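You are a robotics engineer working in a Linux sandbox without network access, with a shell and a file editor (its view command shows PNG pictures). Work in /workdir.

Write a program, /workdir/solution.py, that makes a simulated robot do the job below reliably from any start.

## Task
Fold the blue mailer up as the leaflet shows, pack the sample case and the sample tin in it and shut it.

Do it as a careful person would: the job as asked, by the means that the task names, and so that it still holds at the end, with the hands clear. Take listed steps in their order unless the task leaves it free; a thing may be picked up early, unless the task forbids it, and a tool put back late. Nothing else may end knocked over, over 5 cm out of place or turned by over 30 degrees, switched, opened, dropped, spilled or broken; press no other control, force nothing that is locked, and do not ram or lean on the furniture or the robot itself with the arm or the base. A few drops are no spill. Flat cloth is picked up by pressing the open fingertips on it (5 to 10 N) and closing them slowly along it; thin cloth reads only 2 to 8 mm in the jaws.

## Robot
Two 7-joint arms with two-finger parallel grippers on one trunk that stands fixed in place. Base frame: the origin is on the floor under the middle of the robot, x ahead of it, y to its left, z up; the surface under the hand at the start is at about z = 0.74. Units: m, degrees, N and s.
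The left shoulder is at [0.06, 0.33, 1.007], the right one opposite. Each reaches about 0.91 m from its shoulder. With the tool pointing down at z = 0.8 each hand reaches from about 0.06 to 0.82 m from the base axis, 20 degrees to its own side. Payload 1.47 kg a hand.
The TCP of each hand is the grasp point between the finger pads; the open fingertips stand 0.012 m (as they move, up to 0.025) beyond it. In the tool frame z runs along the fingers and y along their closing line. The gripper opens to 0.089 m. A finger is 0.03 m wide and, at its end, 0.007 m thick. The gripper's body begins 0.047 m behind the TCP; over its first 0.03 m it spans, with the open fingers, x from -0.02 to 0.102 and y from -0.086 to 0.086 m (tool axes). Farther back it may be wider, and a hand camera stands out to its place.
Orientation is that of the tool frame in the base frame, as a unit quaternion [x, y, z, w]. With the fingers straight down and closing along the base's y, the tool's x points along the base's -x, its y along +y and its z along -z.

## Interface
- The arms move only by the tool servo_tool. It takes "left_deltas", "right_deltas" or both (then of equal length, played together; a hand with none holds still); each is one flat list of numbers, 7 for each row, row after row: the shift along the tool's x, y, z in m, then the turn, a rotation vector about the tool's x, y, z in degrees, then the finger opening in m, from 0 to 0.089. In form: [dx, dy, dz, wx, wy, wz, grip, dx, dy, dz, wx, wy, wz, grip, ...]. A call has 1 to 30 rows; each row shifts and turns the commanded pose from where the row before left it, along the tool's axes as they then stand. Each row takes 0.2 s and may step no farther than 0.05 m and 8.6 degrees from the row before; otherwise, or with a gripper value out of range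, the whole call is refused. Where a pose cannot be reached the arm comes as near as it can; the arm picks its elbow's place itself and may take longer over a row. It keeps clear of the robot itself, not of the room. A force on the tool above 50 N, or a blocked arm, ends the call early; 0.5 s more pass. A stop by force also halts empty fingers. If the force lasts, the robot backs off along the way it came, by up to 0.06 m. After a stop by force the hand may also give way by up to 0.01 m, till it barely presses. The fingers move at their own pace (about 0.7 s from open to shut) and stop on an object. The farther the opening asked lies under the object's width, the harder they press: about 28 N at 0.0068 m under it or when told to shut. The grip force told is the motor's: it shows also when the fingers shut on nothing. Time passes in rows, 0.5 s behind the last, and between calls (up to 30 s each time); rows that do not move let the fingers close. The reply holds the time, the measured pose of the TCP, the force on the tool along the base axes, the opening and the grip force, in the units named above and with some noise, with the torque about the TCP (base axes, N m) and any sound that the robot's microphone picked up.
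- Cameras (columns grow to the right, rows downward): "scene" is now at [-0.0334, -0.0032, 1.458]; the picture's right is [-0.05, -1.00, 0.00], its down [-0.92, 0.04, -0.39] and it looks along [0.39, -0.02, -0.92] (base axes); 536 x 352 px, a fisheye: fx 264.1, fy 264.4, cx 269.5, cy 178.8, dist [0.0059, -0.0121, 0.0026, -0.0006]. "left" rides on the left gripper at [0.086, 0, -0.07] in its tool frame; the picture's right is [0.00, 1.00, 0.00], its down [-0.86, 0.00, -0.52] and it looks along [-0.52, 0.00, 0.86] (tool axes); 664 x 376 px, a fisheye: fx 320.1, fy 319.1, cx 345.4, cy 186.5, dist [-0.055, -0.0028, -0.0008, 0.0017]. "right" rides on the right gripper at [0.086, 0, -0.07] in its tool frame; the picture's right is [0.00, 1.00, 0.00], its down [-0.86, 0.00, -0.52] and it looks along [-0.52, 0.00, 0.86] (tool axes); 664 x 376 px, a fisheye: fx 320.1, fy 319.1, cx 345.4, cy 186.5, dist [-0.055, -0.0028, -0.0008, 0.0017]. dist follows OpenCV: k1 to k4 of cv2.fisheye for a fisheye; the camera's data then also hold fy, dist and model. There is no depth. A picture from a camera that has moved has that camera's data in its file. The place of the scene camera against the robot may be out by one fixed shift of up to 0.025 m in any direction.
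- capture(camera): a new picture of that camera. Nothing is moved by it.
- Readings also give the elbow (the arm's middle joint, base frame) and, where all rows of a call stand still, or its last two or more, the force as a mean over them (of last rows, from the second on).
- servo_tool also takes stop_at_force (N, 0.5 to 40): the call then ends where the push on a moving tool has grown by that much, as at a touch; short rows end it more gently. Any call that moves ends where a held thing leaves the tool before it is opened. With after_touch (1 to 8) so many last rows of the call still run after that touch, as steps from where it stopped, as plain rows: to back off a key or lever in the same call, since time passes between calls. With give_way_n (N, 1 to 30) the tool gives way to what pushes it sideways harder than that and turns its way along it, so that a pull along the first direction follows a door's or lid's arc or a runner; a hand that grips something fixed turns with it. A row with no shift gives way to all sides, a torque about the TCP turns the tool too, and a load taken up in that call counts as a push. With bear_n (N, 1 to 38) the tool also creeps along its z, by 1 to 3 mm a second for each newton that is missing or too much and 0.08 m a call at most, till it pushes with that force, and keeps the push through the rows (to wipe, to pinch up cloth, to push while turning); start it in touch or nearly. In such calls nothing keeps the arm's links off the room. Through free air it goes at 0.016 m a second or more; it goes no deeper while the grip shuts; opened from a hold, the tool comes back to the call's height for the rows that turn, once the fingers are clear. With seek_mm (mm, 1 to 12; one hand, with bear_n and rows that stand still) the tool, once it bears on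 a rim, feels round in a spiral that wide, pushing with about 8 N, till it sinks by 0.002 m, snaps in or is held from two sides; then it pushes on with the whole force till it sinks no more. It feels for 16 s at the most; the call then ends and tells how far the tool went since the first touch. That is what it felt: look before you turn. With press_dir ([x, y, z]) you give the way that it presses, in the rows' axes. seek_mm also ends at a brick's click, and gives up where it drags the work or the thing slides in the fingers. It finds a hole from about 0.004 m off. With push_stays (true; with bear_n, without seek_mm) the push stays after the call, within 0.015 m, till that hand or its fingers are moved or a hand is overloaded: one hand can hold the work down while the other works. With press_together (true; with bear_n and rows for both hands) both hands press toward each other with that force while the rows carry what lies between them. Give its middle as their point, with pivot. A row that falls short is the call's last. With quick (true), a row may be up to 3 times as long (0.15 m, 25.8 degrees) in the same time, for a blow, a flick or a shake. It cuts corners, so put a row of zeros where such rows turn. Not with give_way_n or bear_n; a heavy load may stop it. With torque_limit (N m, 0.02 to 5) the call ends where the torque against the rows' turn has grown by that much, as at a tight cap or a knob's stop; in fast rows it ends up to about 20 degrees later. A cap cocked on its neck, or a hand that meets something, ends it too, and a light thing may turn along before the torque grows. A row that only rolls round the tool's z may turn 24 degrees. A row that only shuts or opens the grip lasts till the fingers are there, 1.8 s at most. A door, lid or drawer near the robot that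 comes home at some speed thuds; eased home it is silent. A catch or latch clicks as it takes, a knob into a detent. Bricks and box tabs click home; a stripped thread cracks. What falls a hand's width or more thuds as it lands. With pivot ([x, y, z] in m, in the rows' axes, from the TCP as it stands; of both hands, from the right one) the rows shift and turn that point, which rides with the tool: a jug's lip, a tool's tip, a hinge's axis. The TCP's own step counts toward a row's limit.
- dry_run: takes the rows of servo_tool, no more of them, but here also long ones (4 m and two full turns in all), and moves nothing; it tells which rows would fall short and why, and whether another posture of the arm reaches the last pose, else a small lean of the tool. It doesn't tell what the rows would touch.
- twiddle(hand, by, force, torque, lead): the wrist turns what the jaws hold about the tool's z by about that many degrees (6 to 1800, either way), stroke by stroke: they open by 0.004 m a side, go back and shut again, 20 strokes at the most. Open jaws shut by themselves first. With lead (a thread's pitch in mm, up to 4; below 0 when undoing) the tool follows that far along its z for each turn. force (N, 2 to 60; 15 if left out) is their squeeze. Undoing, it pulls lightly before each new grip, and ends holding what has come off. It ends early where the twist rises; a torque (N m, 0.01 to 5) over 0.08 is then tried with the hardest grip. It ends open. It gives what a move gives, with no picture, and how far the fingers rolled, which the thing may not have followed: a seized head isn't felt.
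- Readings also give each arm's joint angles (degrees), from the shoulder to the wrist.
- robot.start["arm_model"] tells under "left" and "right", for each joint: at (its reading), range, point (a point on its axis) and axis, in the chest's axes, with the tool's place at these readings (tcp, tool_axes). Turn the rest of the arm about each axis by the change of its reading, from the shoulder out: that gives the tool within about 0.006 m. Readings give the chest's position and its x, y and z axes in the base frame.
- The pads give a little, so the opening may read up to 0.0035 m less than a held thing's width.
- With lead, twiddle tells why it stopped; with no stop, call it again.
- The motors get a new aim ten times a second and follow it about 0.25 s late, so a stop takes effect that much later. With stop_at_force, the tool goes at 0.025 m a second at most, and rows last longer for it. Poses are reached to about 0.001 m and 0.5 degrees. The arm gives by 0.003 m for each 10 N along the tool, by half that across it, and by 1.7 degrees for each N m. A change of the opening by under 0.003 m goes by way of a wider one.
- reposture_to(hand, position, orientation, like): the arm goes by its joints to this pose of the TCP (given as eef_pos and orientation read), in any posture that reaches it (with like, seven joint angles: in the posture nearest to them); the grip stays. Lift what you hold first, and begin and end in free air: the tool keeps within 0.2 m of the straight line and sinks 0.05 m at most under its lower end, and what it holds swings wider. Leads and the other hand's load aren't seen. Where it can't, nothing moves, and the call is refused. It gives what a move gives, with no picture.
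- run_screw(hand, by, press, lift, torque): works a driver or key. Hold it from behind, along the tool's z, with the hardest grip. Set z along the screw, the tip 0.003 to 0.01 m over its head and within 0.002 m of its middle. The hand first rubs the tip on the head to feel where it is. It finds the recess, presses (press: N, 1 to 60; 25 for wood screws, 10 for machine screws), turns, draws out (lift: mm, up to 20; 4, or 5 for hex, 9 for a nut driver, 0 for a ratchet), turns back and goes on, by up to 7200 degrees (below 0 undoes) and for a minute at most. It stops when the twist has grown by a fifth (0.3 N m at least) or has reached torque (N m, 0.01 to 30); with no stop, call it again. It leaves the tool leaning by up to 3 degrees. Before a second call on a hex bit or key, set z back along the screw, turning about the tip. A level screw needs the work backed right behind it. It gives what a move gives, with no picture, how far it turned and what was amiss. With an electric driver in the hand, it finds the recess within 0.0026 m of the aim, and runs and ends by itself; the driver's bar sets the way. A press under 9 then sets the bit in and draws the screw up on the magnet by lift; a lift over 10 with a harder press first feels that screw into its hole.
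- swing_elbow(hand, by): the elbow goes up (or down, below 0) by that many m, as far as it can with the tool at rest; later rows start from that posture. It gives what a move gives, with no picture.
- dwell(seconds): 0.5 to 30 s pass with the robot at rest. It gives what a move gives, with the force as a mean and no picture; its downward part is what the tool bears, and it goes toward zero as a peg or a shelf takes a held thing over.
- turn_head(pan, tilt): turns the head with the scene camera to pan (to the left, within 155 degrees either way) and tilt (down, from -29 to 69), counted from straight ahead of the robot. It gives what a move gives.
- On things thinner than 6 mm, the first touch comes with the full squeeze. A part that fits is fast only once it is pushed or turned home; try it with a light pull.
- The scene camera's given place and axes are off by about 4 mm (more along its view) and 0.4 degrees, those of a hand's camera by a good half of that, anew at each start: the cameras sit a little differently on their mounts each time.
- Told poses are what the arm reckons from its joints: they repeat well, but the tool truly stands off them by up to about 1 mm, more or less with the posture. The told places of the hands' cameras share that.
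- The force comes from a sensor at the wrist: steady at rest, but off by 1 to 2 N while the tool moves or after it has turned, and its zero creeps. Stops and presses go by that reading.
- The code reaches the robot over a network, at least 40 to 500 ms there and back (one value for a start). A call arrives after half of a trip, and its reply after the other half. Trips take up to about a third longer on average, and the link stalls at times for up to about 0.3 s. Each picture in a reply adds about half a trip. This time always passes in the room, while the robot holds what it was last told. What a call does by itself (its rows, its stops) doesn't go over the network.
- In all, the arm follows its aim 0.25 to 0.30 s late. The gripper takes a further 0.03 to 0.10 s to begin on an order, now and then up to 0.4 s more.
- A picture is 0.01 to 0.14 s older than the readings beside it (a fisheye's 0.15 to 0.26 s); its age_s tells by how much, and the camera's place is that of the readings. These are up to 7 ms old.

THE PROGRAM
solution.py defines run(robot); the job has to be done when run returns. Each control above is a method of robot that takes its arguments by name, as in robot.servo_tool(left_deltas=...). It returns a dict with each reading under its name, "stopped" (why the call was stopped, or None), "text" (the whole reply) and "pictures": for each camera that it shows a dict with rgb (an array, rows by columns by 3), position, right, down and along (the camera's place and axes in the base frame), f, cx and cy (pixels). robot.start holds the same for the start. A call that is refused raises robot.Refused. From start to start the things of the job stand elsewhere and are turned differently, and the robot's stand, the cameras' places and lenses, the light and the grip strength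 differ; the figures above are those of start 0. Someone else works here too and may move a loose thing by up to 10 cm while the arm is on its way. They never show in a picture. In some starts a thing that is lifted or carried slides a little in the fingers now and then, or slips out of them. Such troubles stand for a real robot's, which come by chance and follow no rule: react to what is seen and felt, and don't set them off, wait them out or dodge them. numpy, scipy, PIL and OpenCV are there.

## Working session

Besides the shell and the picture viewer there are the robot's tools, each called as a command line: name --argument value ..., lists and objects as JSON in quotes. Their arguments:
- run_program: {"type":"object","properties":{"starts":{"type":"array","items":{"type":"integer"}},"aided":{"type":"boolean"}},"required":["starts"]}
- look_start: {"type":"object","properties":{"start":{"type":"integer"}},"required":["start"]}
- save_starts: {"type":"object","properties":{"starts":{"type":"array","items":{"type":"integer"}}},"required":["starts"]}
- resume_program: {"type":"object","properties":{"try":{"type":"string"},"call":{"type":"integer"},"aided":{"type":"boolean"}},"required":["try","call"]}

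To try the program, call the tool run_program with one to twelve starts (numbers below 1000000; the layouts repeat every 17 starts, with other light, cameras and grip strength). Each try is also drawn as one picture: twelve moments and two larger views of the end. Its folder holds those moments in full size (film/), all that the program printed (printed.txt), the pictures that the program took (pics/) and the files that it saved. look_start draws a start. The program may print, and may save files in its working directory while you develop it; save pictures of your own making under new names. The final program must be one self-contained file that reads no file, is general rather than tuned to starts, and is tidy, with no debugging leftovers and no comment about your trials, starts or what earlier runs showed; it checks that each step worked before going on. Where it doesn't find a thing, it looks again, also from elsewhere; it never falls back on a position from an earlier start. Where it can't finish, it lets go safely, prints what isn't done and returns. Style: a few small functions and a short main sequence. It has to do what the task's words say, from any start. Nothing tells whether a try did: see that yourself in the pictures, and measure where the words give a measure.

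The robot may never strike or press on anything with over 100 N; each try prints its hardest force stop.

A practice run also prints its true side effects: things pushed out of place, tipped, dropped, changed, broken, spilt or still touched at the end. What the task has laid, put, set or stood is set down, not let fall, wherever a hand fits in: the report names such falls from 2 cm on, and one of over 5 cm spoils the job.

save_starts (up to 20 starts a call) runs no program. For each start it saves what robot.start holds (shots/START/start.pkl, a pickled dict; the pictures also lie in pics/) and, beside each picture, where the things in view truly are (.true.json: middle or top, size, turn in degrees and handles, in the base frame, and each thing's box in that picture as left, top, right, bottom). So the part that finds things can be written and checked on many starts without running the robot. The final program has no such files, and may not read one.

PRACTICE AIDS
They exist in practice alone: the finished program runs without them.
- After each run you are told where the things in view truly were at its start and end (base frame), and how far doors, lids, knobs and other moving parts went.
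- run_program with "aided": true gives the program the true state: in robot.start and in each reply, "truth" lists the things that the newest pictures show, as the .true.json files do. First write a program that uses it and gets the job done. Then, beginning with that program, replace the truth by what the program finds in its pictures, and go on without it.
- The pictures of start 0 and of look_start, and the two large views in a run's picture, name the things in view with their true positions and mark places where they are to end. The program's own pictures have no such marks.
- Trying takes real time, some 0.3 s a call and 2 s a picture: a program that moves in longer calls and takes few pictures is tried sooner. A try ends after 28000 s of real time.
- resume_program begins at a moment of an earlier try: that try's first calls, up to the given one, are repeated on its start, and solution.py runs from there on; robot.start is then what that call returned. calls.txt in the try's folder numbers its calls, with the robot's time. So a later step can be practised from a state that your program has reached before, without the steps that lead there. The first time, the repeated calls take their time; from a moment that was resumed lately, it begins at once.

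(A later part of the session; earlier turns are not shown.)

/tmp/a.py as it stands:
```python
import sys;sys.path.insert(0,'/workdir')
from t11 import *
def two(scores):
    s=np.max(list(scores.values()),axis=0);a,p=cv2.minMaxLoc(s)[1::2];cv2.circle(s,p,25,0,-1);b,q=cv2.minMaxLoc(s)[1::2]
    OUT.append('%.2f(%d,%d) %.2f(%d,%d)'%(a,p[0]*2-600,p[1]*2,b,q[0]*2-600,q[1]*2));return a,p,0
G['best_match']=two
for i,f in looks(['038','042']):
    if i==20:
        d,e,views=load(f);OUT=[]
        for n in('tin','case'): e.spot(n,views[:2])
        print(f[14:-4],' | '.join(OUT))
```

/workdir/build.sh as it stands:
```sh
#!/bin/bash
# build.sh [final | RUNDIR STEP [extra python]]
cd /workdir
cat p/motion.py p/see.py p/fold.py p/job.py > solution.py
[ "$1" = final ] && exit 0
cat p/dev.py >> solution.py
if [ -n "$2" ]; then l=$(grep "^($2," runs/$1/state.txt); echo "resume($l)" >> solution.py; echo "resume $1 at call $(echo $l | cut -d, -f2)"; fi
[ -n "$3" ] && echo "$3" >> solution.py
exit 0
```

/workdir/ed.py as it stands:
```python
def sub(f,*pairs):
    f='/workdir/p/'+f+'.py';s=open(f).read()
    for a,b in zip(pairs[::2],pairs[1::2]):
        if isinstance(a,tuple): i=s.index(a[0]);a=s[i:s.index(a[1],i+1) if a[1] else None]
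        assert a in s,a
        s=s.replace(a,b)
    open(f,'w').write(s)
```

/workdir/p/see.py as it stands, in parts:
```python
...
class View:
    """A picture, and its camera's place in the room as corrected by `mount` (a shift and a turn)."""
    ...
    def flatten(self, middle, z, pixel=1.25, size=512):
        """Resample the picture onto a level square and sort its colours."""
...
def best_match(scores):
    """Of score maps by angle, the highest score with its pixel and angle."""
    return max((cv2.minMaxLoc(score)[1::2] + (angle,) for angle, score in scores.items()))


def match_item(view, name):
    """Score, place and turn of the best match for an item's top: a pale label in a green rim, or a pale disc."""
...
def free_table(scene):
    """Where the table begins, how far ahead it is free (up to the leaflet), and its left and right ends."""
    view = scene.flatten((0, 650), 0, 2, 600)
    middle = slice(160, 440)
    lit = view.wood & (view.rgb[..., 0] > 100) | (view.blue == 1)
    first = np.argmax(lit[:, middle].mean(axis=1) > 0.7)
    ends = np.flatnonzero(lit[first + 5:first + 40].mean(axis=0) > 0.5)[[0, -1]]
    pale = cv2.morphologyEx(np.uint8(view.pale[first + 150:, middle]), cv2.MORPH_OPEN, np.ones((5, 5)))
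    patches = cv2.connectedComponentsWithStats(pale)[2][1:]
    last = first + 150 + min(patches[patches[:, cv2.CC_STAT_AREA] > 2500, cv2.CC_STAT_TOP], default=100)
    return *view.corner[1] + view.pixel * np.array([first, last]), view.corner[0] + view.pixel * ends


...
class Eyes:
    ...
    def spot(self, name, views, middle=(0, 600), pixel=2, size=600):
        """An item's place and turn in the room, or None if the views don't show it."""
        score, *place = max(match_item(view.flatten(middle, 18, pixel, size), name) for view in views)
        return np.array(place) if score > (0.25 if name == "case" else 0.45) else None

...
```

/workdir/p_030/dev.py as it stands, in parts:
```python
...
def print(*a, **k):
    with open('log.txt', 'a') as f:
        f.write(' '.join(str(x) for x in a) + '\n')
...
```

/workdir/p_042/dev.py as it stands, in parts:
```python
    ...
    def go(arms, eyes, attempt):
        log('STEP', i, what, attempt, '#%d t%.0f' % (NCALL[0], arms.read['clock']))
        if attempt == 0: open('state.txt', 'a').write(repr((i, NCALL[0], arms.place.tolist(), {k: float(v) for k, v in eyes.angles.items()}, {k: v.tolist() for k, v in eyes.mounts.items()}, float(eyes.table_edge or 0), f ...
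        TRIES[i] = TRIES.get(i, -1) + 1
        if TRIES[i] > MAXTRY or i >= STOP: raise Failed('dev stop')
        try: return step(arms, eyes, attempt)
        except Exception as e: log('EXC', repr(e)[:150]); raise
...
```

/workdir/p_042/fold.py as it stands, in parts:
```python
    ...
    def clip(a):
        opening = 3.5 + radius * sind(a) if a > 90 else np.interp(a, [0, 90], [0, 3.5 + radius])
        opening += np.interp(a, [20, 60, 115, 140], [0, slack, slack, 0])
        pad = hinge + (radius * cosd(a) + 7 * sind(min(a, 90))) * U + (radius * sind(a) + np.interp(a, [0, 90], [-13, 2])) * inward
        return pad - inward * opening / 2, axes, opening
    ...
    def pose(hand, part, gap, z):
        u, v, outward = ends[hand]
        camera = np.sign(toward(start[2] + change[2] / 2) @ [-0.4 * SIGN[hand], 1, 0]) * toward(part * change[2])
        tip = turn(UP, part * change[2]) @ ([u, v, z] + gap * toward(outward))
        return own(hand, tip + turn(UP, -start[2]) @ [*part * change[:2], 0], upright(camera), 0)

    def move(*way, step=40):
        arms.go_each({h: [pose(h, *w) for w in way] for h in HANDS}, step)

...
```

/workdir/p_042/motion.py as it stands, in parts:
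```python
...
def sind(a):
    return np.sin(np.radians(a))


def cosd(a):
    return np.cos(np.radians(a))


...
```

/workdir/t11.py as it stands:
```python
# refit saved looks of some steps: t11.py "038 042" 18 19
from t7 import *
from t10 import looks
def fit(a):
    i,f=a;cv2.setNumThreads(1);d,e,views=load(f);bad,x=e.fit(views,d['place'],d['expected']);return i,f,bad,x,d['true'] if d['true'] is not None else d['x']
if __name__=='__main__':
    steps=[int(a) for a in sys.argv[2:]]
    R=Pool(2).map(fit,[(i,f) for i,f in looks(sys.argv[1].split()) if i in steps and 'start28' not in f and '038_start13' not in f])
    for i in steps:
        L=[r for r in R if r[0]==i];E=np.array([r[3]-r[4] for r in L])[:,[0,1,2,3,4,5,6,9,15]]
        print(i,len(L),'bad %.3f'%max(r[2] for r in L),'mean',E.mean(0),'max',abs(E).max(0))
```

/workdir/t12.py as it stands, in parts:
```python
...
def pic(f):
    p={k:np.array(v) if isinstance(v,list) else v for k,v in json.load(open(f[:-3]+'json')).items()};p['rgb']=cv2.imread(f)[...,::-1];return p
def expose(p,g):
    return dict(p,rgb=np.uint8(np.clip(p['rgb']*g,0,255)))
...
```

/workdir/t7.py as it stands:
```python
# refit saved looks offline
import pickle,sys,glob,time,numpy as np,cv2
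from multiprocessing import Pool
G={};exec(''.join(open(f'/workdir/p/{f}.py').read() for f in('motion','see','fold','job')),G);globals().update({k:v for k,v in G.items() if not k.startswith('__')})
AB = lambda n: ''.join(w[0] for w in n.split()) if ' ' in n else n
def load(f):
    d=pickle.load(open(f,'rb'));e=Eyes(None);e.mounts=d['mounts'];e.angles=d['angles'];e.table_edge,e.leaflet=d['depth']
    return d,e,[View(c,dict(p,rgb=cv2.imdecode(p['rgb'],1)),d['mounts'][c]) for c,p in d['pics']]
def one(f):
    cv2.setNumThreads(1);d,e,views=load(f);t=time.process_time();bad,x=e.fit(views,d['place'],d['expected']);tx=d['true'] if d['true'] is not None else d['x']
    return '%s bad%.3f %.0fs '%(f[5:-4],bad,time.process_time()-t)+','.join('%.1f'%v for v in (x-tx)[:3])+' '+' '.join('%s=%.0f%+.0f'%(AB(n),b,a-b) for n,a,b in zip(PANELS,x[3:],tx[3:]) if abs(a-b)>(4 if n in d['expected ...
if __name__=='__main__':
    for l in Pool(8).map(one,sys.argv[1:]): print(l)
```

```bash
cd /workdir; cat > e_.py <<'E'
from ed import sub
sub('see',
('    colours = (view.pale + 0.7','    score, pixel, angle = best_match(scores)\n    return score'),
'''
    def share(colour, part):
        return cv2.filter2D(np.float32(colour), -1, np.float32(part / part.sum()))

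    if name == "tin":
        radius = np.hypot(across, along)
        scores = {0: share(view.pale, radius < 26) * share((1 - view.pale) * ~view.green, abs(radius - 32) < 5) ** 2}
    else:
        scores = {}
        for angle in range(0, 180, 3):
            x, y = along * cosd(angle) + across * sind(angle), across * cosd(angle) - along * sind(angle)
            out = np.maximum(abs(x) - 28.5, abs(y) - 16)
            scores[angle] = share(view.pale + 0.7 * view.green, out < 0) * share(view.green, abs(out - 3) < 3)
''')
E
python3 e_.py; sed -i "s/for n in('tin','case')/for n in('tin',)/" /tmp/a.py; python3 /tmp/a.py
cat > /tmp/b.py <<'E'
import sys;sys.path.insert(0,'/workdir')
from t12 import *
f=sorted(glob.glob('runs/042_start30/pics/*scene.png'))[1];o=[]
for g in (1,1.9,2.4):
    v=View('scene',expose(pic(f),g),np.zeros(6)).flatten((0,650),0,2,600);o.append(np.uint8(np.clip(v.rgb,0,255))[::-1,:,::-1])
cv2.imwrite('/tmp/m.png',np.hstack(o))
E
python3 /tmp/b.py
```

```text
038_start1/look508 0.74(-22,520) 0.43(542,1028) | 0.66(-30,520) 0.35(38,536)
038_start12/look527 0.63(-28,540) 0.53(-234,770) | 0.63(-34,540) 0.50(-600,366)
038_start2/look483 0.77(-38,526) 0.40(-230,340) | 0.74(-46,526) 0.40(-326,940)
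038_start3/look529 0.50(-146,404) 0.40(-214,342) | 0.47(144,404) 0.46(-38,520)
038_start5/look485 0.61(-30,552) 0.42(-214,364) | 0.53(-36,552) 0.50(-598,1010)
038_start8/look566 0.62(-42,496) 0.38(-242,436) | 0.82(-50,496) 0.42(-600,982)
038_start9/look523 0.70(-26,484) 0.46(-86,740) | 0.75(-32,484) 0.43(582,258)
042_start17/look487 0.54(-28,522) 0.45(-142,402) | 0.52(-34,520) 0.48(146,402)
042_start21/look540 0.60(-24,520) 0.35(336,798) | 0.79(-30,520) 0.54(-598,0)
042_start23/look491 0.77(-22,522) 0.32(-214,490) | 0.63(-30,520) 0.39(-522,1032)
042_start24/look513 0.98(-480,540) 0.37(170,886) | 0.67(-480,538) 0.48(-600,978)
042_start24/look544 0.98(-480,550) 0.41(358,980) | 0.74(-476,550) 0.49(-600,420)
042_start24/look572 0.98(-482,558) 0.40(132,894) | 0.65(-482,558) 0.49(-600,1028)
042_start24/look600 0.96(-480,574) 0.36(174,886) | 0.68(-480,574) 0.53(-600,420)
042_start27/look495 0.69(-26,526) 0.46(546,1040) | 0.73(-32,526) 0.39(-522,310)
042_start30/look527 0.71(-38,528) 0.41(598,462) | 0.56(-44,526) 0.36(214,344)
042_start31/look533 0.50(-28,520) 0.43(-146,404) | 0.53(-34,520) 0.53(-600,460)
042_start32/look481 0.54(-40,518) 0.39(304,930) | 0.62(-48,518) 0.46(-600,366)
042_start33/look479 0.59(-24,520) 0.38(36,806) | 0.67(-30,520) 0.43(432,756)
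```

View /tmp/m.png

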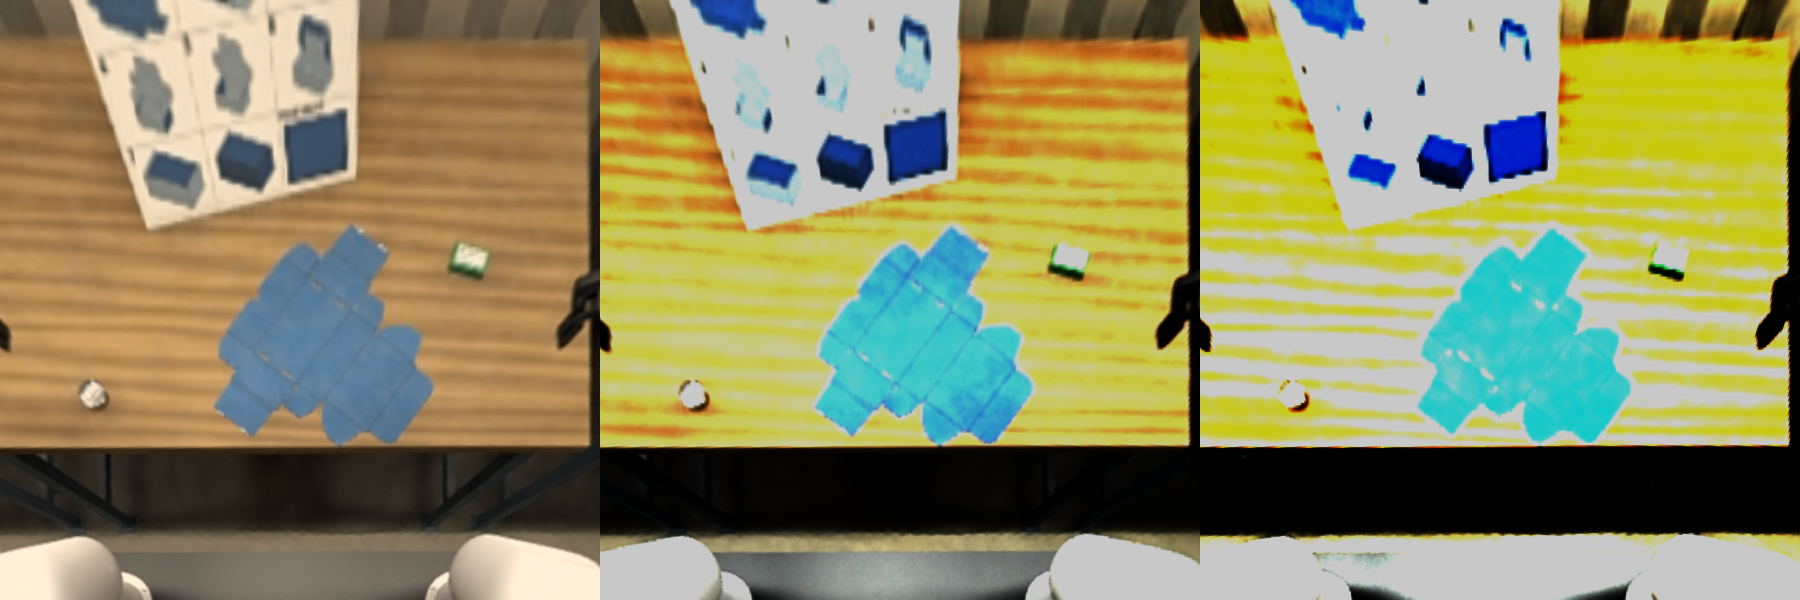

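```bash
cd /workdir; cat > /tmp/b.py <<'E'
import sys;sys.path.insert(0,'/workdir')
from t12 import *
R=[]
for f in ('038_start3/look529','042_start31/look533','042_start17/look487','042_start24/look513'):
    d,e,views=load('runs/'+f+'.pkl');o=[]
    for v in views:
        v.flatten((-20,520) if 'start24' not in f else (-480,540),18,1,170)
        o+= [np.uint8(np.clip(v.rgb*1.3,0,255)),np.uint8(255*np.dstack([v.wood*.6+v.pale,v.green*.6+v.pale,(v.blue==1)*.6+v.pale]).clip(0,1))]
    R.append(np.hstack(o)[::-1,:,::-1])
cv2.imwrite('/tmp/m.png',cv2.resize(np.vstack(R),None,fx=1.3,fy=1.3))
E
python3 /tmp/b.py
```

```text
(no output)
```

View /tmp/m.png

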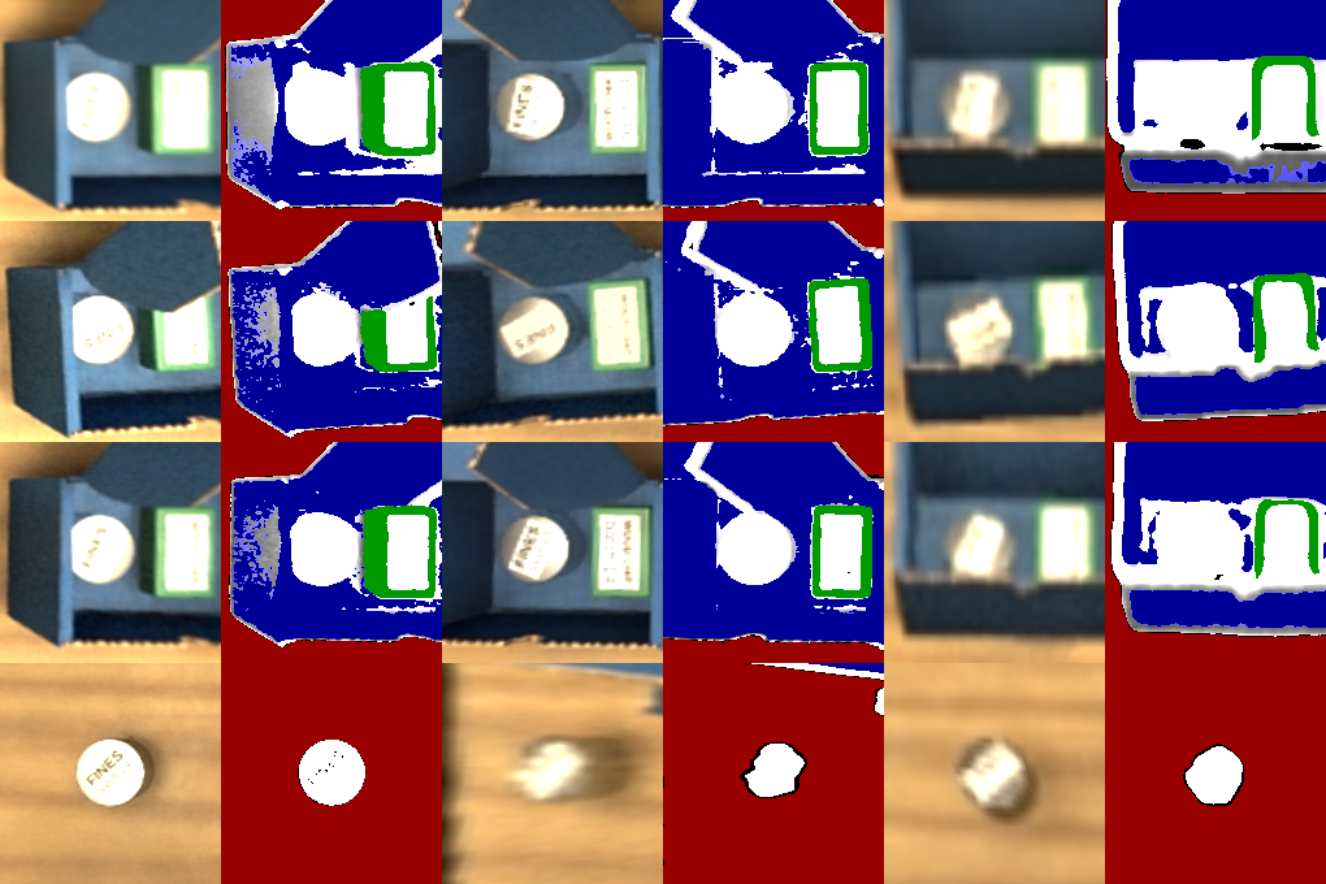

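```bash
cd /workdir; cat > e_.py <<'E'
from ed import sub
sub('see',
'share((1 - view.pale) * ~view.green, abs(radius - 32) < 5) ** 2}','share(view.wood | (view.blue > 0.75), abs(radius - 30) < 4)}',
'((abs(tint) < 0.17) & ~self.green)','((-0.18 < tint) & (tint < 0.07) & ~self.green)',
'first = np.argmax(lit[:, middle].mean(axis=1) > 0.7)','first = 75 + np.argmax(lit[75:, middle].mean(axis=1) > 0.7)',
'lit = view.wood & (view.rgb[..., 0] > 100) | (view.blue == 1)','lit = view.wood & (view.rgb[..., 0] > 100) | (view.blue == 1)')
E
python3 e_.py; python3 /tmp/a.py
cat > t13.py <<'E'
# close looks: old vs new matcher
from t12 import *
O={};exec(''.join(open(f'/workdir/p_042/{f}.py').read() for f in('motion','see','fold','job')),O)
for r in sorted(glob.glob('runs/038_*')+glob.glob('runs/042_*')):
    s=r[5:]
    for f in sorted(glob.glob(r+'/pics/*_[lr]*.png')):
        if '/000_' in f: continue
        j=json.load(open(f[:-3]+'json'))
        if j['position'][2]>0.92: continue
        c='left' if 'left' in f else 'right';n={'left':'tin','right':'case'}[c];p=pic(f)
        v=View(c,p,np.zeros(6));mid=v.position+v.axes[:,2]*150
        a=match_item(v.flatten(mid,18,1,320),n);b=O['match_item'](O['View'](c,p,np.zeros(6)).flatten(mid,18,1,320),n)
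        s+=' %s %.2f/%.2f d%.0f'%(n[0],a[0],b[0],np.hypot(a[1]-b[1],a[2]-b[2]))
    f=sorted(glob.glob(r+'/pics/*scene.png'))[1]
    a,b=free_table(View('scene',pic(f),np.zeros(6))),O['free_table'](O['View']('scene',pic(f),np.zeros(6)))
    print(s,np.r_[a]-np.r_[b])
E
python3 t13.py
```

```text
038_start1/look508 0.88(-22,520) 0.39(256,828) | 0.84(-30,520) 0.45(40,536)
038_start12/look527 0.88(-28,540) 0.43(16,812) | 0.82(-34,540) 0.48(4,814)
038_start2/look483 0.86(-38,526) 0.36(24,536) | 0.86(-46,526) 0.45(-286,904)
038_start3/look529 0.86(-30,522) 0.36(308,912) | 0.86(-38,522) 0.44(28,530)
038_start5/look485 0.88(-30,552) 0.35(44,564) | 0.88(-36,552) 0.43(30,562)
038_start8/look566 0.80(-42,496) 0.41(98,816) | 0.91(-48,496) 0.40(16,490)
038_start9/look523 0.85(-26,484) 0.49(178,728) | 0.88(-32,484) 0.47(58,730)
042_start17/look487 0.86(-28,522) 0.32(44,508) | 0.86(-34,522) 0.41(32,508)
042_start21/look540 0.86(-24,520) 0.50(234,834) | 0.93(-30,520) 0.40(34,534)
042_start23/look491 0.89(-22,522) 0.34(-502,322) | 0.83(-28,522) 0.46(-330,884)
042_start24/look513 0.95(-480,540) 0.41(-600,412) | 0.71(-480,540) 0.48(2,532)
042_start24/look544 0.96(-480,550) 0.38(218,874) | 0.74(-478,550) 0.51(-6,536)
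042_start24/look572 0.92(-482,558) 0.38(224,878) | 0.71(-480,560) 0.41(-600,426)
042_start24/look600 0.95(-480,574) 0.44(-600,518) | 0.73(-480,576) 0.45(-600,518)
042_start27/look495 0.87(-26,526) 0.46(88,824) | 0.89(-32,526) 0.42(34,514)
042_start30/look527 0.88(-38,526) 0.34(36,538) | 0.83(-44,528) 0.45(-304,844)
042_start31/look533 0.84(-28,520) 0.39(42,516) | 0.85(-36,520) 0.43(30,512)
042_start32/look481 0.85(-40,518) 0.48(98,822) | 0.90(-48,518) 0.45(-196,804)
042_start33/look479 0.84(-24,520) 0.50(302,766) | 0.83(-30,520) 0.44(36,532)
038_start1 c 0.79/0.79 d0 t 0.77/0.69 d0 c 0.78/0.78 d0 t 0.85/0.76 d0 [0. 0. 0. 0.]
038_start10 t 0.83/0.73 d1 [ 0. -2.  0.  0.]
038_start12 c 0.73/0.64 d0 t 0.83/0.76 d0 c 0.79/0.71 d0 t 0.85/0.80 d1 [ 0. -2.  0.  0.]
038_start13 c 0.89/0.90 d0 c 0.89/0.87 d0 t 0.70/0.62 d0 [ 0. -2.  0.  0.]
038_start2 c 0.85/0.84 d0 t 0.78/0.70 d0 c 0.85/0.84 d0 t 0.89/0.84 d1 [ 0. -2.  0.  0.]
038_start3 c 0.88/0.89 d0 t 0.65/0.53 d0 c 0.89/0.89 d0 t 0.84/0.75 d0 [ 0. -2.  0.  0.]
038_start5 c 0.88/0.90 d0 t 0.61/0.51 d0 c 0.85/0.87 d0 t 0.83/0.78 d1 [ 0. -2.  0.  0.]
038_start8 c 0.83/0.84 d0 t 0.74/0.66 d4 c 0.87/0.88 d0 c 0.83/0.84 d0 c 0.82/0.82 d0 t 0.75/0.68 d4 [ 0. -2.  0.  0.]
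038_start9 c 0.93/0.93 d0 c 0.91/0.92 d0 t 0.85/0.80 d0 c 0.91/0.92 d0 t 0.88/0.82 d0 [0. 0. 0. 0.]
042_start17 c 0.84/0.84 d0 t 0.88/0.79 d0 c 0.82/0.82 d0 t 0.83/0.72 d0 [0. 0. 0. 0.]
042_start21 c 0.82/0.83 d0 t 0.48/0.49 d2 t 0.88/0.83 d0 c 0.81/0.82 d0 t 0.84/0.76 d1 [ 0. -2.  0.  0.]
042_start23 c 0.81/0.76 d0 t 0.75/0.64 d1 c 0.84/0.80 d0 t 0.83/0.78 d3 [ 0. -2.  0.  0.]
042_start24 c 0.79/0.77 d0 t 0.85/0.81 d0 c 0.86/0.86 d0 t 0.83/0.76 d0 t 0.96/0.95 d0 t 0.85/0.80 d1 t 0.86/0.80 d1 t 0.86/0.81 d0 [ 0. -2.  0.  0.]
042_start27 t 0.87/0.77 d0 c 0.79/0.77 d0 t 0.86/0.81 d0 [ 0. -2.  0.  0.]
042_start28 c 0.83/0.62 d140 c 0.83/0.63 d139 c 0.92/0.75 d1 c 0.90/0.51 d6 c 0.88/0.55 d6 t 0.80/0.67 d0 [ 0. -2.  0.  0.]
042_start30 c 0.72/0.65 d0 t 0.73/0.65 d1 c 0.79/0.79 d0 t 0.85/0.82 d1 [0. 0. 0. 0.]
042_start31 c 0.80/0.81 d0 t 0.45/0.42 d1 t 0.86/0.80 d0 c 0.80/0.80 d0 t 0.89/0.82 d0 [0. 0. 0. 0.]
042_start32 c 0.88/0.89 d0 t 0.79/0.65 d0 c 0.89/0.90 d0 t 0.81/0.68 d1 [0. 0. 0. 0.]
042_start33 t 0.82/0.75 d0 c 0.50/0.51 d0 c 0.79/0.79 d0 t 0.80/0.72 d1 [0. 0. 0. 0.]
```

```bash
cd /workdir; sed -i 's/(0.25 if name == "case" else 0.45)/(0.3 if name == "case" else 0.53)/' p/see.py; grep -E "match|^STEP|EXC" runs/042_start28/log.txt | head -24; cat > /tmp/b.py <<'E'
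import sys;sys.path.insert(0,'/workdir')
from t12 import *
o=[]
for r in ('042_start28','038_start5','038_start3'):
  for f in sorted(glob.glob('runs/'+r+'/pics/*_[lr]*.png')):
        if '/000_' in f: continue
        j=json.load(open(f[:-3]+'json'))
        if j['position'][2]>0.92 or ('left' in f)==('28' in r): continue
        c='left' if 'left' in f else 'right';n={'left':'tin','right':'case'}[c];p=pic(f)
        v=View(c,p,np.zeros(6));mid=v.position+v.axes[:,2]*150
        a=match_item(v.flatten(mid,18,1,320),n);im=np.uint8(np.clip(v.rgb,0,255)).copy();cv2.circle(im,np.int32(a[1:3]-v.corner),26,(255,0,0))
        o.append(np.vstack([np.uint8(255*np.dstack([v.wood*.6+v.pale,v.green*.6+v.pale,(v.blue==1)*.6+v.pale]).clip(0,1)),im]))
cv2.imwrite('/tmp/m.png',cv2.resize(np.hstack([o[i] for i in (0,2,3,5,7)])[::-1,:,::-1],None,fx=.8,fy=.8))
E
python3 /tmp/b.py
```

```text
STEP 0 find the mailer 0 #0 t0
STEP 1 move the case out of the way 0 #24 t50
  match case left 0.70 341,601,9
  match case right 0.14 327,583,0
  match case right 0.42 342,608,0
EXC Blocked('the sample case has moved')
STEP 1 move the case out of the way 1 #36 t71
  match case left 0.69 341,601,9
  match case right 0.15 341,545,3
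  match case right 0.52 184,626,90
  match case right 0.08 139,467,90
EXC Blocked('the sample case has moved')
STEP 1 move the case out of the way 2 #52 t98
  match case left 0.69 339,601,9
  match case right 0.12 331,583,0
  match case right 0.52 342,606,0
  match case right 0.50 342,607,0
  match case left 0.59 475,615,3
  match case right 0.00 -599,1,177
STEP 2 move the tin out of the way 0 #74 t142
  match tin left 0.89 -271,407,0
  match tin right 0.45 299,409,0
  match tin left 0.67 -274,408,0
  match tin left 0.91 -473,437,0
```

View /tmp/m.png

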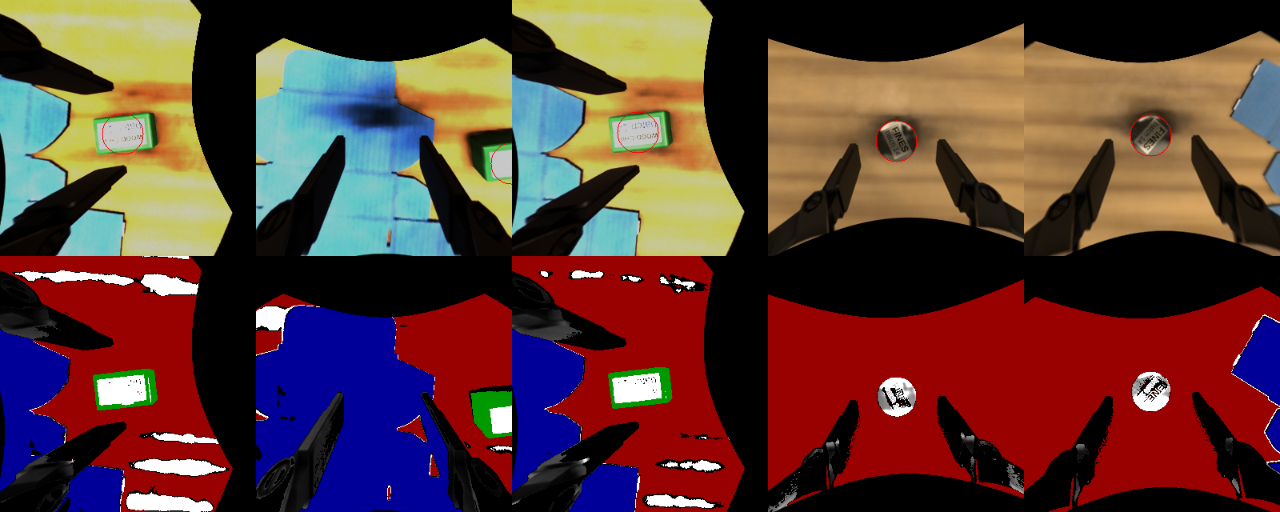

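```bash
cd /workdir; cat > e_.py <<'E'
from ed import sub
sub('see',
'((-0.18 < tint) & (tint < 0.07) & ~self.green) * np.clip(red / 60, 0, 1)','((tint < 0.07) & ~self.green) * np.clip(3.5 + tint / 0.07, 0, 1) * np.clip(red / 52, 0, 1)')
E
python3 e_.py; python3 /tmp/a.py | cut -c12-; python3 t13.py | sed -E 's/ c [0-9./]+ d[0-9]+//g'; grep -B6 -A3 '^!.*slide' runs/042_start21/log.txt | cut -c1-200; grep -h "slide:" runs/042_start2[347]/log.txt | cut -c1-120 | tail -24
```

```text
look508 0.88(-22,520) 0.51(464,294) | 0.84(-30,520) 0.45(40,536)
/look527 0.88(-28,540) 0.44(16,812) | 0.82(-34,540) 0.49(4,814)
look483 0.86(-38,526) 0.36(24,536) | 0.86(-46,526) 0.46(-286,904)
look529 0.86(-30,522) 0.39(304,910) | 0.86(-38,522) 0.44(28,530)
look485 0.88(-30,552) 0.36(-220,522) | 0.88(-36,552) 0.43(30,562)
look566 0.80(-42,496) 0.44(-600,372) | 0.91(-48,496) 0.46(474,312)
look523 0.85(-26,484) 0.50(172,724) | 0.88(-32,484) 0.48(58,730)
/look487 0.86(-28,522) 0.36(-224,488) | 0.86(-34,522) 0.55(-496,146)
/look540 0.86(-24,520) 0.51(234,834) | 0.93(-30,520) 0.40(34,534)
/look491 0.89(-22,522) 0.58(474,252) | 0.83(-28,522) 0.47(-330,884)
/look513 0.96(-480,540) 0.46(-600,412) | 0.82(-480,540) 0.48(2,532)
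/look544 0.96(-480,550) 0.44(-600,420) | 0.82(-478,552) 0.51(-6,536)
/look572 0.93(-482,558) 0.43(-600,422) | 0.83(-480,560) 0.47(464,360)
/look600 0.97(-480,574) 0.51(-600,520) | 0.86(-480,576) 0.46(536,362)
/look495 0.87(-26,526) 0.48(-600,486) | 0.89(-32,526) 0.42(34,514)
/look527 0.88(-38,526) 0.39(-230,498) | 0.83(-44,528) 0.46(-308,844)
/look533 0.84(-28,520) 0.39(42,516) | 0.85(-36,520) 0.43(30,512)
/look481 0.85(-40,518) 0.56(566,208) | 0.90(-48,518) 0.46(-196,804)
/look479 0.84(-24,520) 0.51(302,764) | 0.83(-30,520) 0.44(36,532)
038_start1 t 0.86/0.69 d0 t 0.90/0.76 d0 [0. 0. 0. 0.]
038_start10 t 0.87/0.73 d1 [ 0. -2.  0.  0.]
038_start12 t 0.87/0.76 d0 t 0.89/0.80 d1 [0. 0. 0. 0.]
038_start13 t 0.77/0.62 d1 [0. 0. 0. 0.]
038_start2 t 0.83/0.70 d1 t 0.92/0.84 d1 [ 0. -2.  0.  0.]
038_start3 t 0.82/0.53 d0 t 0.89/0.75 d1 [ 0. -2.  0.  0.]
038_start5 t 0.77/0.51 d1 t 0.87/0.78 d1 [ 0. -2.  0.  0.]
038_start8 t 0.79/0.66 d4 t 0.80/0.68 d4 [ 0. -2.  0.  0.]
038_start9 t 0.88/0.80 d0 t 0.91/0.82 d0 [0. 0. 0. 0.]
042_start17 t 0.92/0.79 d0 t 0.91/0.72 d0 [0. 0. 0. 0.]
042_start21 t 0.49/0.49 d2 t 0.91/0.83 d0 t 0.88/0.76 d1 [0. 0. 0. 0.]
042_start23 t 0.81/0.64 d1 t 0.86/0.78 d2 [0. 0. 0. 0.]
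042_start24 t 0.89/0.81 d0 t 0.86/0.76 d1 t 0.97/0.95 d0 t 0.88/0.80 d1 t 0.89/0.80 d1 t 0.90/0.81 d0 [ 0. -2.  0.  0.]
042_start27 t 0.91/0.77 d0 t 0.90/0.81 d0 [ 0. -2.  0.  0.]
042_start28 t 0.89/0.67 d0 [ 0. -2.  0.  0.]
042_start30 t 0.80/0.65 d1 t 0.89/0.82 d1 [0. 0. 0. 0.]
042_start31 t 0.46/0.42 d1 t 0.89/0.80 d0 t 0.93/0.82 d0 [0. 0. 0. 0.]
042_start32 t 0.85/0.65 d0 t 0.87/0.68 d1 [0. 0. 0. 0.]
042_start33 t 0.87/0.75 d0 t 0.87/0.72 d1 [0. 0. 0. 0.]
  stand_back:569 #170 t346 L 94,425,188 F0,0,-0 g39 |  
  stand_back:569 #171 t351 |  
LOOK #175 2,402,1 bad0.000 2s front=90 lfe=-20 rfe=-21 ERR 1.0,-0.5,0.2 lfe+7 rfe+7
STEP 7 slide the mailer back from the table's edge 0 #175 t352
  slide:807 #176 t359 L 255,1,11 F-0,0,0 g0 R 255,-1,10 F-0,0,-0 g0 | -1,1,-0 
  slide:809 #179 t362 L 255,1,1 F-1,0,0 g0 R 254,-0,-0 F-0,0,-0 g0 | -1,1,-0 
! 179 slide stopped in row 5 (right hand): the force on the tool passed its limit at 50 N (the reading
  take_stock:225 #180 t363 L 255,1,1 F-0,0,0 g0 R 255,-0,0 F-0,-0,-0 g0 | -1,1,-0 
EXC Blocked('stopped in row 5 (right hand): the force on the tool passed its limit at 50 N (the readings are from after the stop); the commanded pose is n
  stand_back:569 #181 t368 |  
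  slide:807 #84 t157 L 168,-71,10 F-0,-1,-0 g0 R 168,69,10 F0,0,0 g0 | 0,-1,0 
  slide:809 #87 t162 L 156,-61,-0 F6,-5,5 g0 R 155,60,-0 F4,4,3 g0 | -0,-0,-0 
  slide:810 #88 t167 L 103,-139,0 F8,-2,4 g0 R 159,67,0 F6,5,2 g0 | 16,-43,17 
  slide:811 #89 t169 L 105,-146,9 F-0,-0,-0 g0 R 161,71,8 F0,1,0 g0 | 16,-43,17 
  slide:807 #162 t350 L 256,1,9 F-0,-0,-0 g0 R 255,-1,10 F-0,1,0 g0 | -1,-1,0 
  slide:809 #165 t354 L 240,2,0 F8,-1,6 g0 R 238,-1,0 F6,-1,4 g0 | -1,-1,0 
  slide:810 #166 t359 L 238,79,-0 F6,-4,7 g0 R 240,72,0 F6,-2,5 g0 | 0,75,-0 
  slide:811 #167 t361 L 244,80,7 F-0,0,-0 g0 R 246,73,8 F0,1,-0 g0 | 0,75,-0 
  slide:807 #49 t86 L -34,-140,10 F-0,-0,0 g0 R 36,301,9 F-4,-0,-1 g0 | -1,0,0 
  slide:809 #52 t90 L -35,-123,0 F-1,-4,3 g0 R 35,284,0 F-4,8,6 g0 | -0,0,0 
  slide:810 #53 t96 L -277,-135,0 F-2,-4,5 g0 R -69,81,1 F-9,5,2 g0 | -158,-94,58 
  slide:811 #54 t97 L -284,-139,8 F0,-0,-0 g0 R -72,82,8 F-4,-0,-1 g0 | -158,-95,58 
  slide:807 #62 t109 L 165,-71,10 F0,-0,0 g0 R 105,234,10 F-2,3,-1 g0 | -1,-0,0 
  slide:809 #65 t112 L 155,-61,0 F5,-5,3 g0 R 94,224,0 F6,8,7 g0 | 1,1,1 
  slide:810 #66 t118 L 46,-135,0 F3,-6,5 g0 R -40,244,0 F0,10,3 g0 | 28,-19,41 
  slide:811 #67 t120 L 45,-141,8 F-0,-0,-0 g0 R -40,247,8 F-2,3,-1 g0 | 27,-20,41 
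  slide:807 #74 t133 L 166,-70,11 F-0,0,-0 g0 R 167,70,10 F1,3,-1 g0 | -1,-0,0 
  slide:809 #77 t137 L 155,-59,-0 F7,-5,5 g0 R 156,62,0 F8,8,5 g0 | 1,1,-0 
  slide:810 #78 t142 L 104,-137,0 F6,-2,3 g0 R 158,68,0 F7,8,4 g0 | 16,-41,16 
  slide:811 #79 t144 L 107,-143,9 F0,0,0 g0 R 160,72,8 F0,3,-1 g0 | 15,-41,16 
  slide:807 #148 t314 L 255,0,10 F0,0,-0 g0 R 255,-0,10 F1,3,-1 g0 | -1,-0,0 
  slide:809 #151 t317 L 239,-0,0 F12,-0,8 g0 R 239,-1,0 F12,2,7 g0 | -0,0,0 
  slide:810 #152 t323 L 240,126,0 F8,-4,6 g0 R 238,123,1 F9,-1,7 g0 | -2,124,-0 
  slide:811 #153 t324 L 245,127,7 F0,1,-0 g0 R 243,124,8 F1,3,-1 g0 | -2,125,-0 
```

```bash
cd /workdir; cat > e_.py <<'E'
from ed import sub
sub('see','else 0.53)','else 0.6)')
sub('fold','''    move((0, 16, -1.5), (0, -3, -1.5), step=4)
''','''    move(*[(0, 16, z) for z in np.linspace(3, -1.5, 5)], (0, -3, -1.5), step=4)
''',
'''    """Set the held item down near the table's end."""
''','''    """Set the held item down near the table's end. From over the mailer it leaves in front of the wing."""
    u, _, z = arms.pose(hand)[0]
    if u < 200 and z > 30:
        arms.go(hand, [u, -15, 90], [200, -15, 90], step=12, carrying=True)
''')
E
python3 e_.py; ./build.sh; python3 mock.py 3 2>&1 | tail -3; python3 t12.py 042_start30 "scene" 1.9 2.4; cat rt.sh sm.sh st.sh
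```

```text
MOCK call 114 fold_ear:999 fold_flap_in:672 short 0 hands 124 table 10 ('left', [17, 35, -21, 127, 86, 80, -160])
The mailer is folded, packed and shut.
mock ok 3 271 calls 888 s
runs/042_start30 scene x1.9 survey [-0.   0.4 -0.5] mount [ 19.1 -11.8  30.   -2.1   3.1   3.6] table 373 799 [480, 480]
   bad 0.001 err [1.  2.4 0.6 7.  0. ] {'case': ['0.58(349,717)', '0.54(469,611)', '0.45(29,529)'], 'tin': ['0.86(-371,465)', '0.79(-475,487)', '0.67(-37,527)']}
runs/042_start30 scene x2.4 survey [-0.   0.6 -0.5] mount [19.2 -8.6 17.   0.2  2.   0.2] table 371 671 [480, 480]
   bad 0.000 err [1.1 2.6 0.6 4.5 0. ] {'case': ['0.48(347,719)', '0.54(473,615)', '0.23(29,529)'], 'tin': ['0.71(-375,459)', '0.60(-599,621)', '0.73(-39,529)']}
#!/bin/bash
# only the attempts that had to be repeated: rt.sh NNN
for d in /workdir/runs/$1_*; do echo "== $(basename $d)"; grep -v "^  " $d/log.txt | grep -v -E "held thing left the tool; the commanded pose is now|stops so far" | sed -E 's/^STEP ([0-9]+) .* ([0-9]) #([0-9]+) t.*/@\1 #\3/; s/^LOOK #[0-9]+ //; s/ bad0.00[0-9]//; s/ [0-9]s / /' | tr '\n' ' ' | sed 's/ @/\n@/g' | awk '{if($1==k)print p; k=$1; p=$0} END{if(k!="@22")print p}' | cut -c1-${2:-170}; done
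#!/bin/bash
# short summary of a run: sm.sh NNN [from step]
for d in /workdir/runs/$1_*; do echo "== $(basename $d)"; sed -n "/STEP ${2:-0} /,\$p" $d/log.txt | grep -v "^  " | grep -v "held thing" | sed -E 's/^STEP ([0-9]+) .* ([0-9]) #([0-9]+) t.*/@\1.\2/; s/^LOOK #[0-9]+ //; s/ bad0.00[0-9]//; s/ [0-9]s / /; s/ ERR .*//' | tr '\n' ' ' | sed 's/ @/\n@/g' | cut -c1-${3:-200} | tr '\n' ';'; echo; done
#!/bin/bash
# st.sh RUN STEP ATTEMPT : the log of one attempt
awk -v s=$2 -v a=$3 '/^STEP/{p=($2==s && $(NF-2)==a)} p' /workdir/runs/$1/log.txt | grep -v "| *$" | awk '{k=$1; if(k~/^press/ && pk~/^press/ && pl!~/=|click/){pl=$0} else {if(pl)print pl; pl=$0}; pk=k} END{print pl}' | sed -E 's/^  //; s/:[0-9]+ #/ #/; s/ t[0-9]+//' | cut -c1-${4:-150}
```

```bash
cd /workdir; sed -i 's/first + 150/first + 195/g; s/default=100/default=55/' p/see.py; ./build.sh
```

```text
(no output)
```

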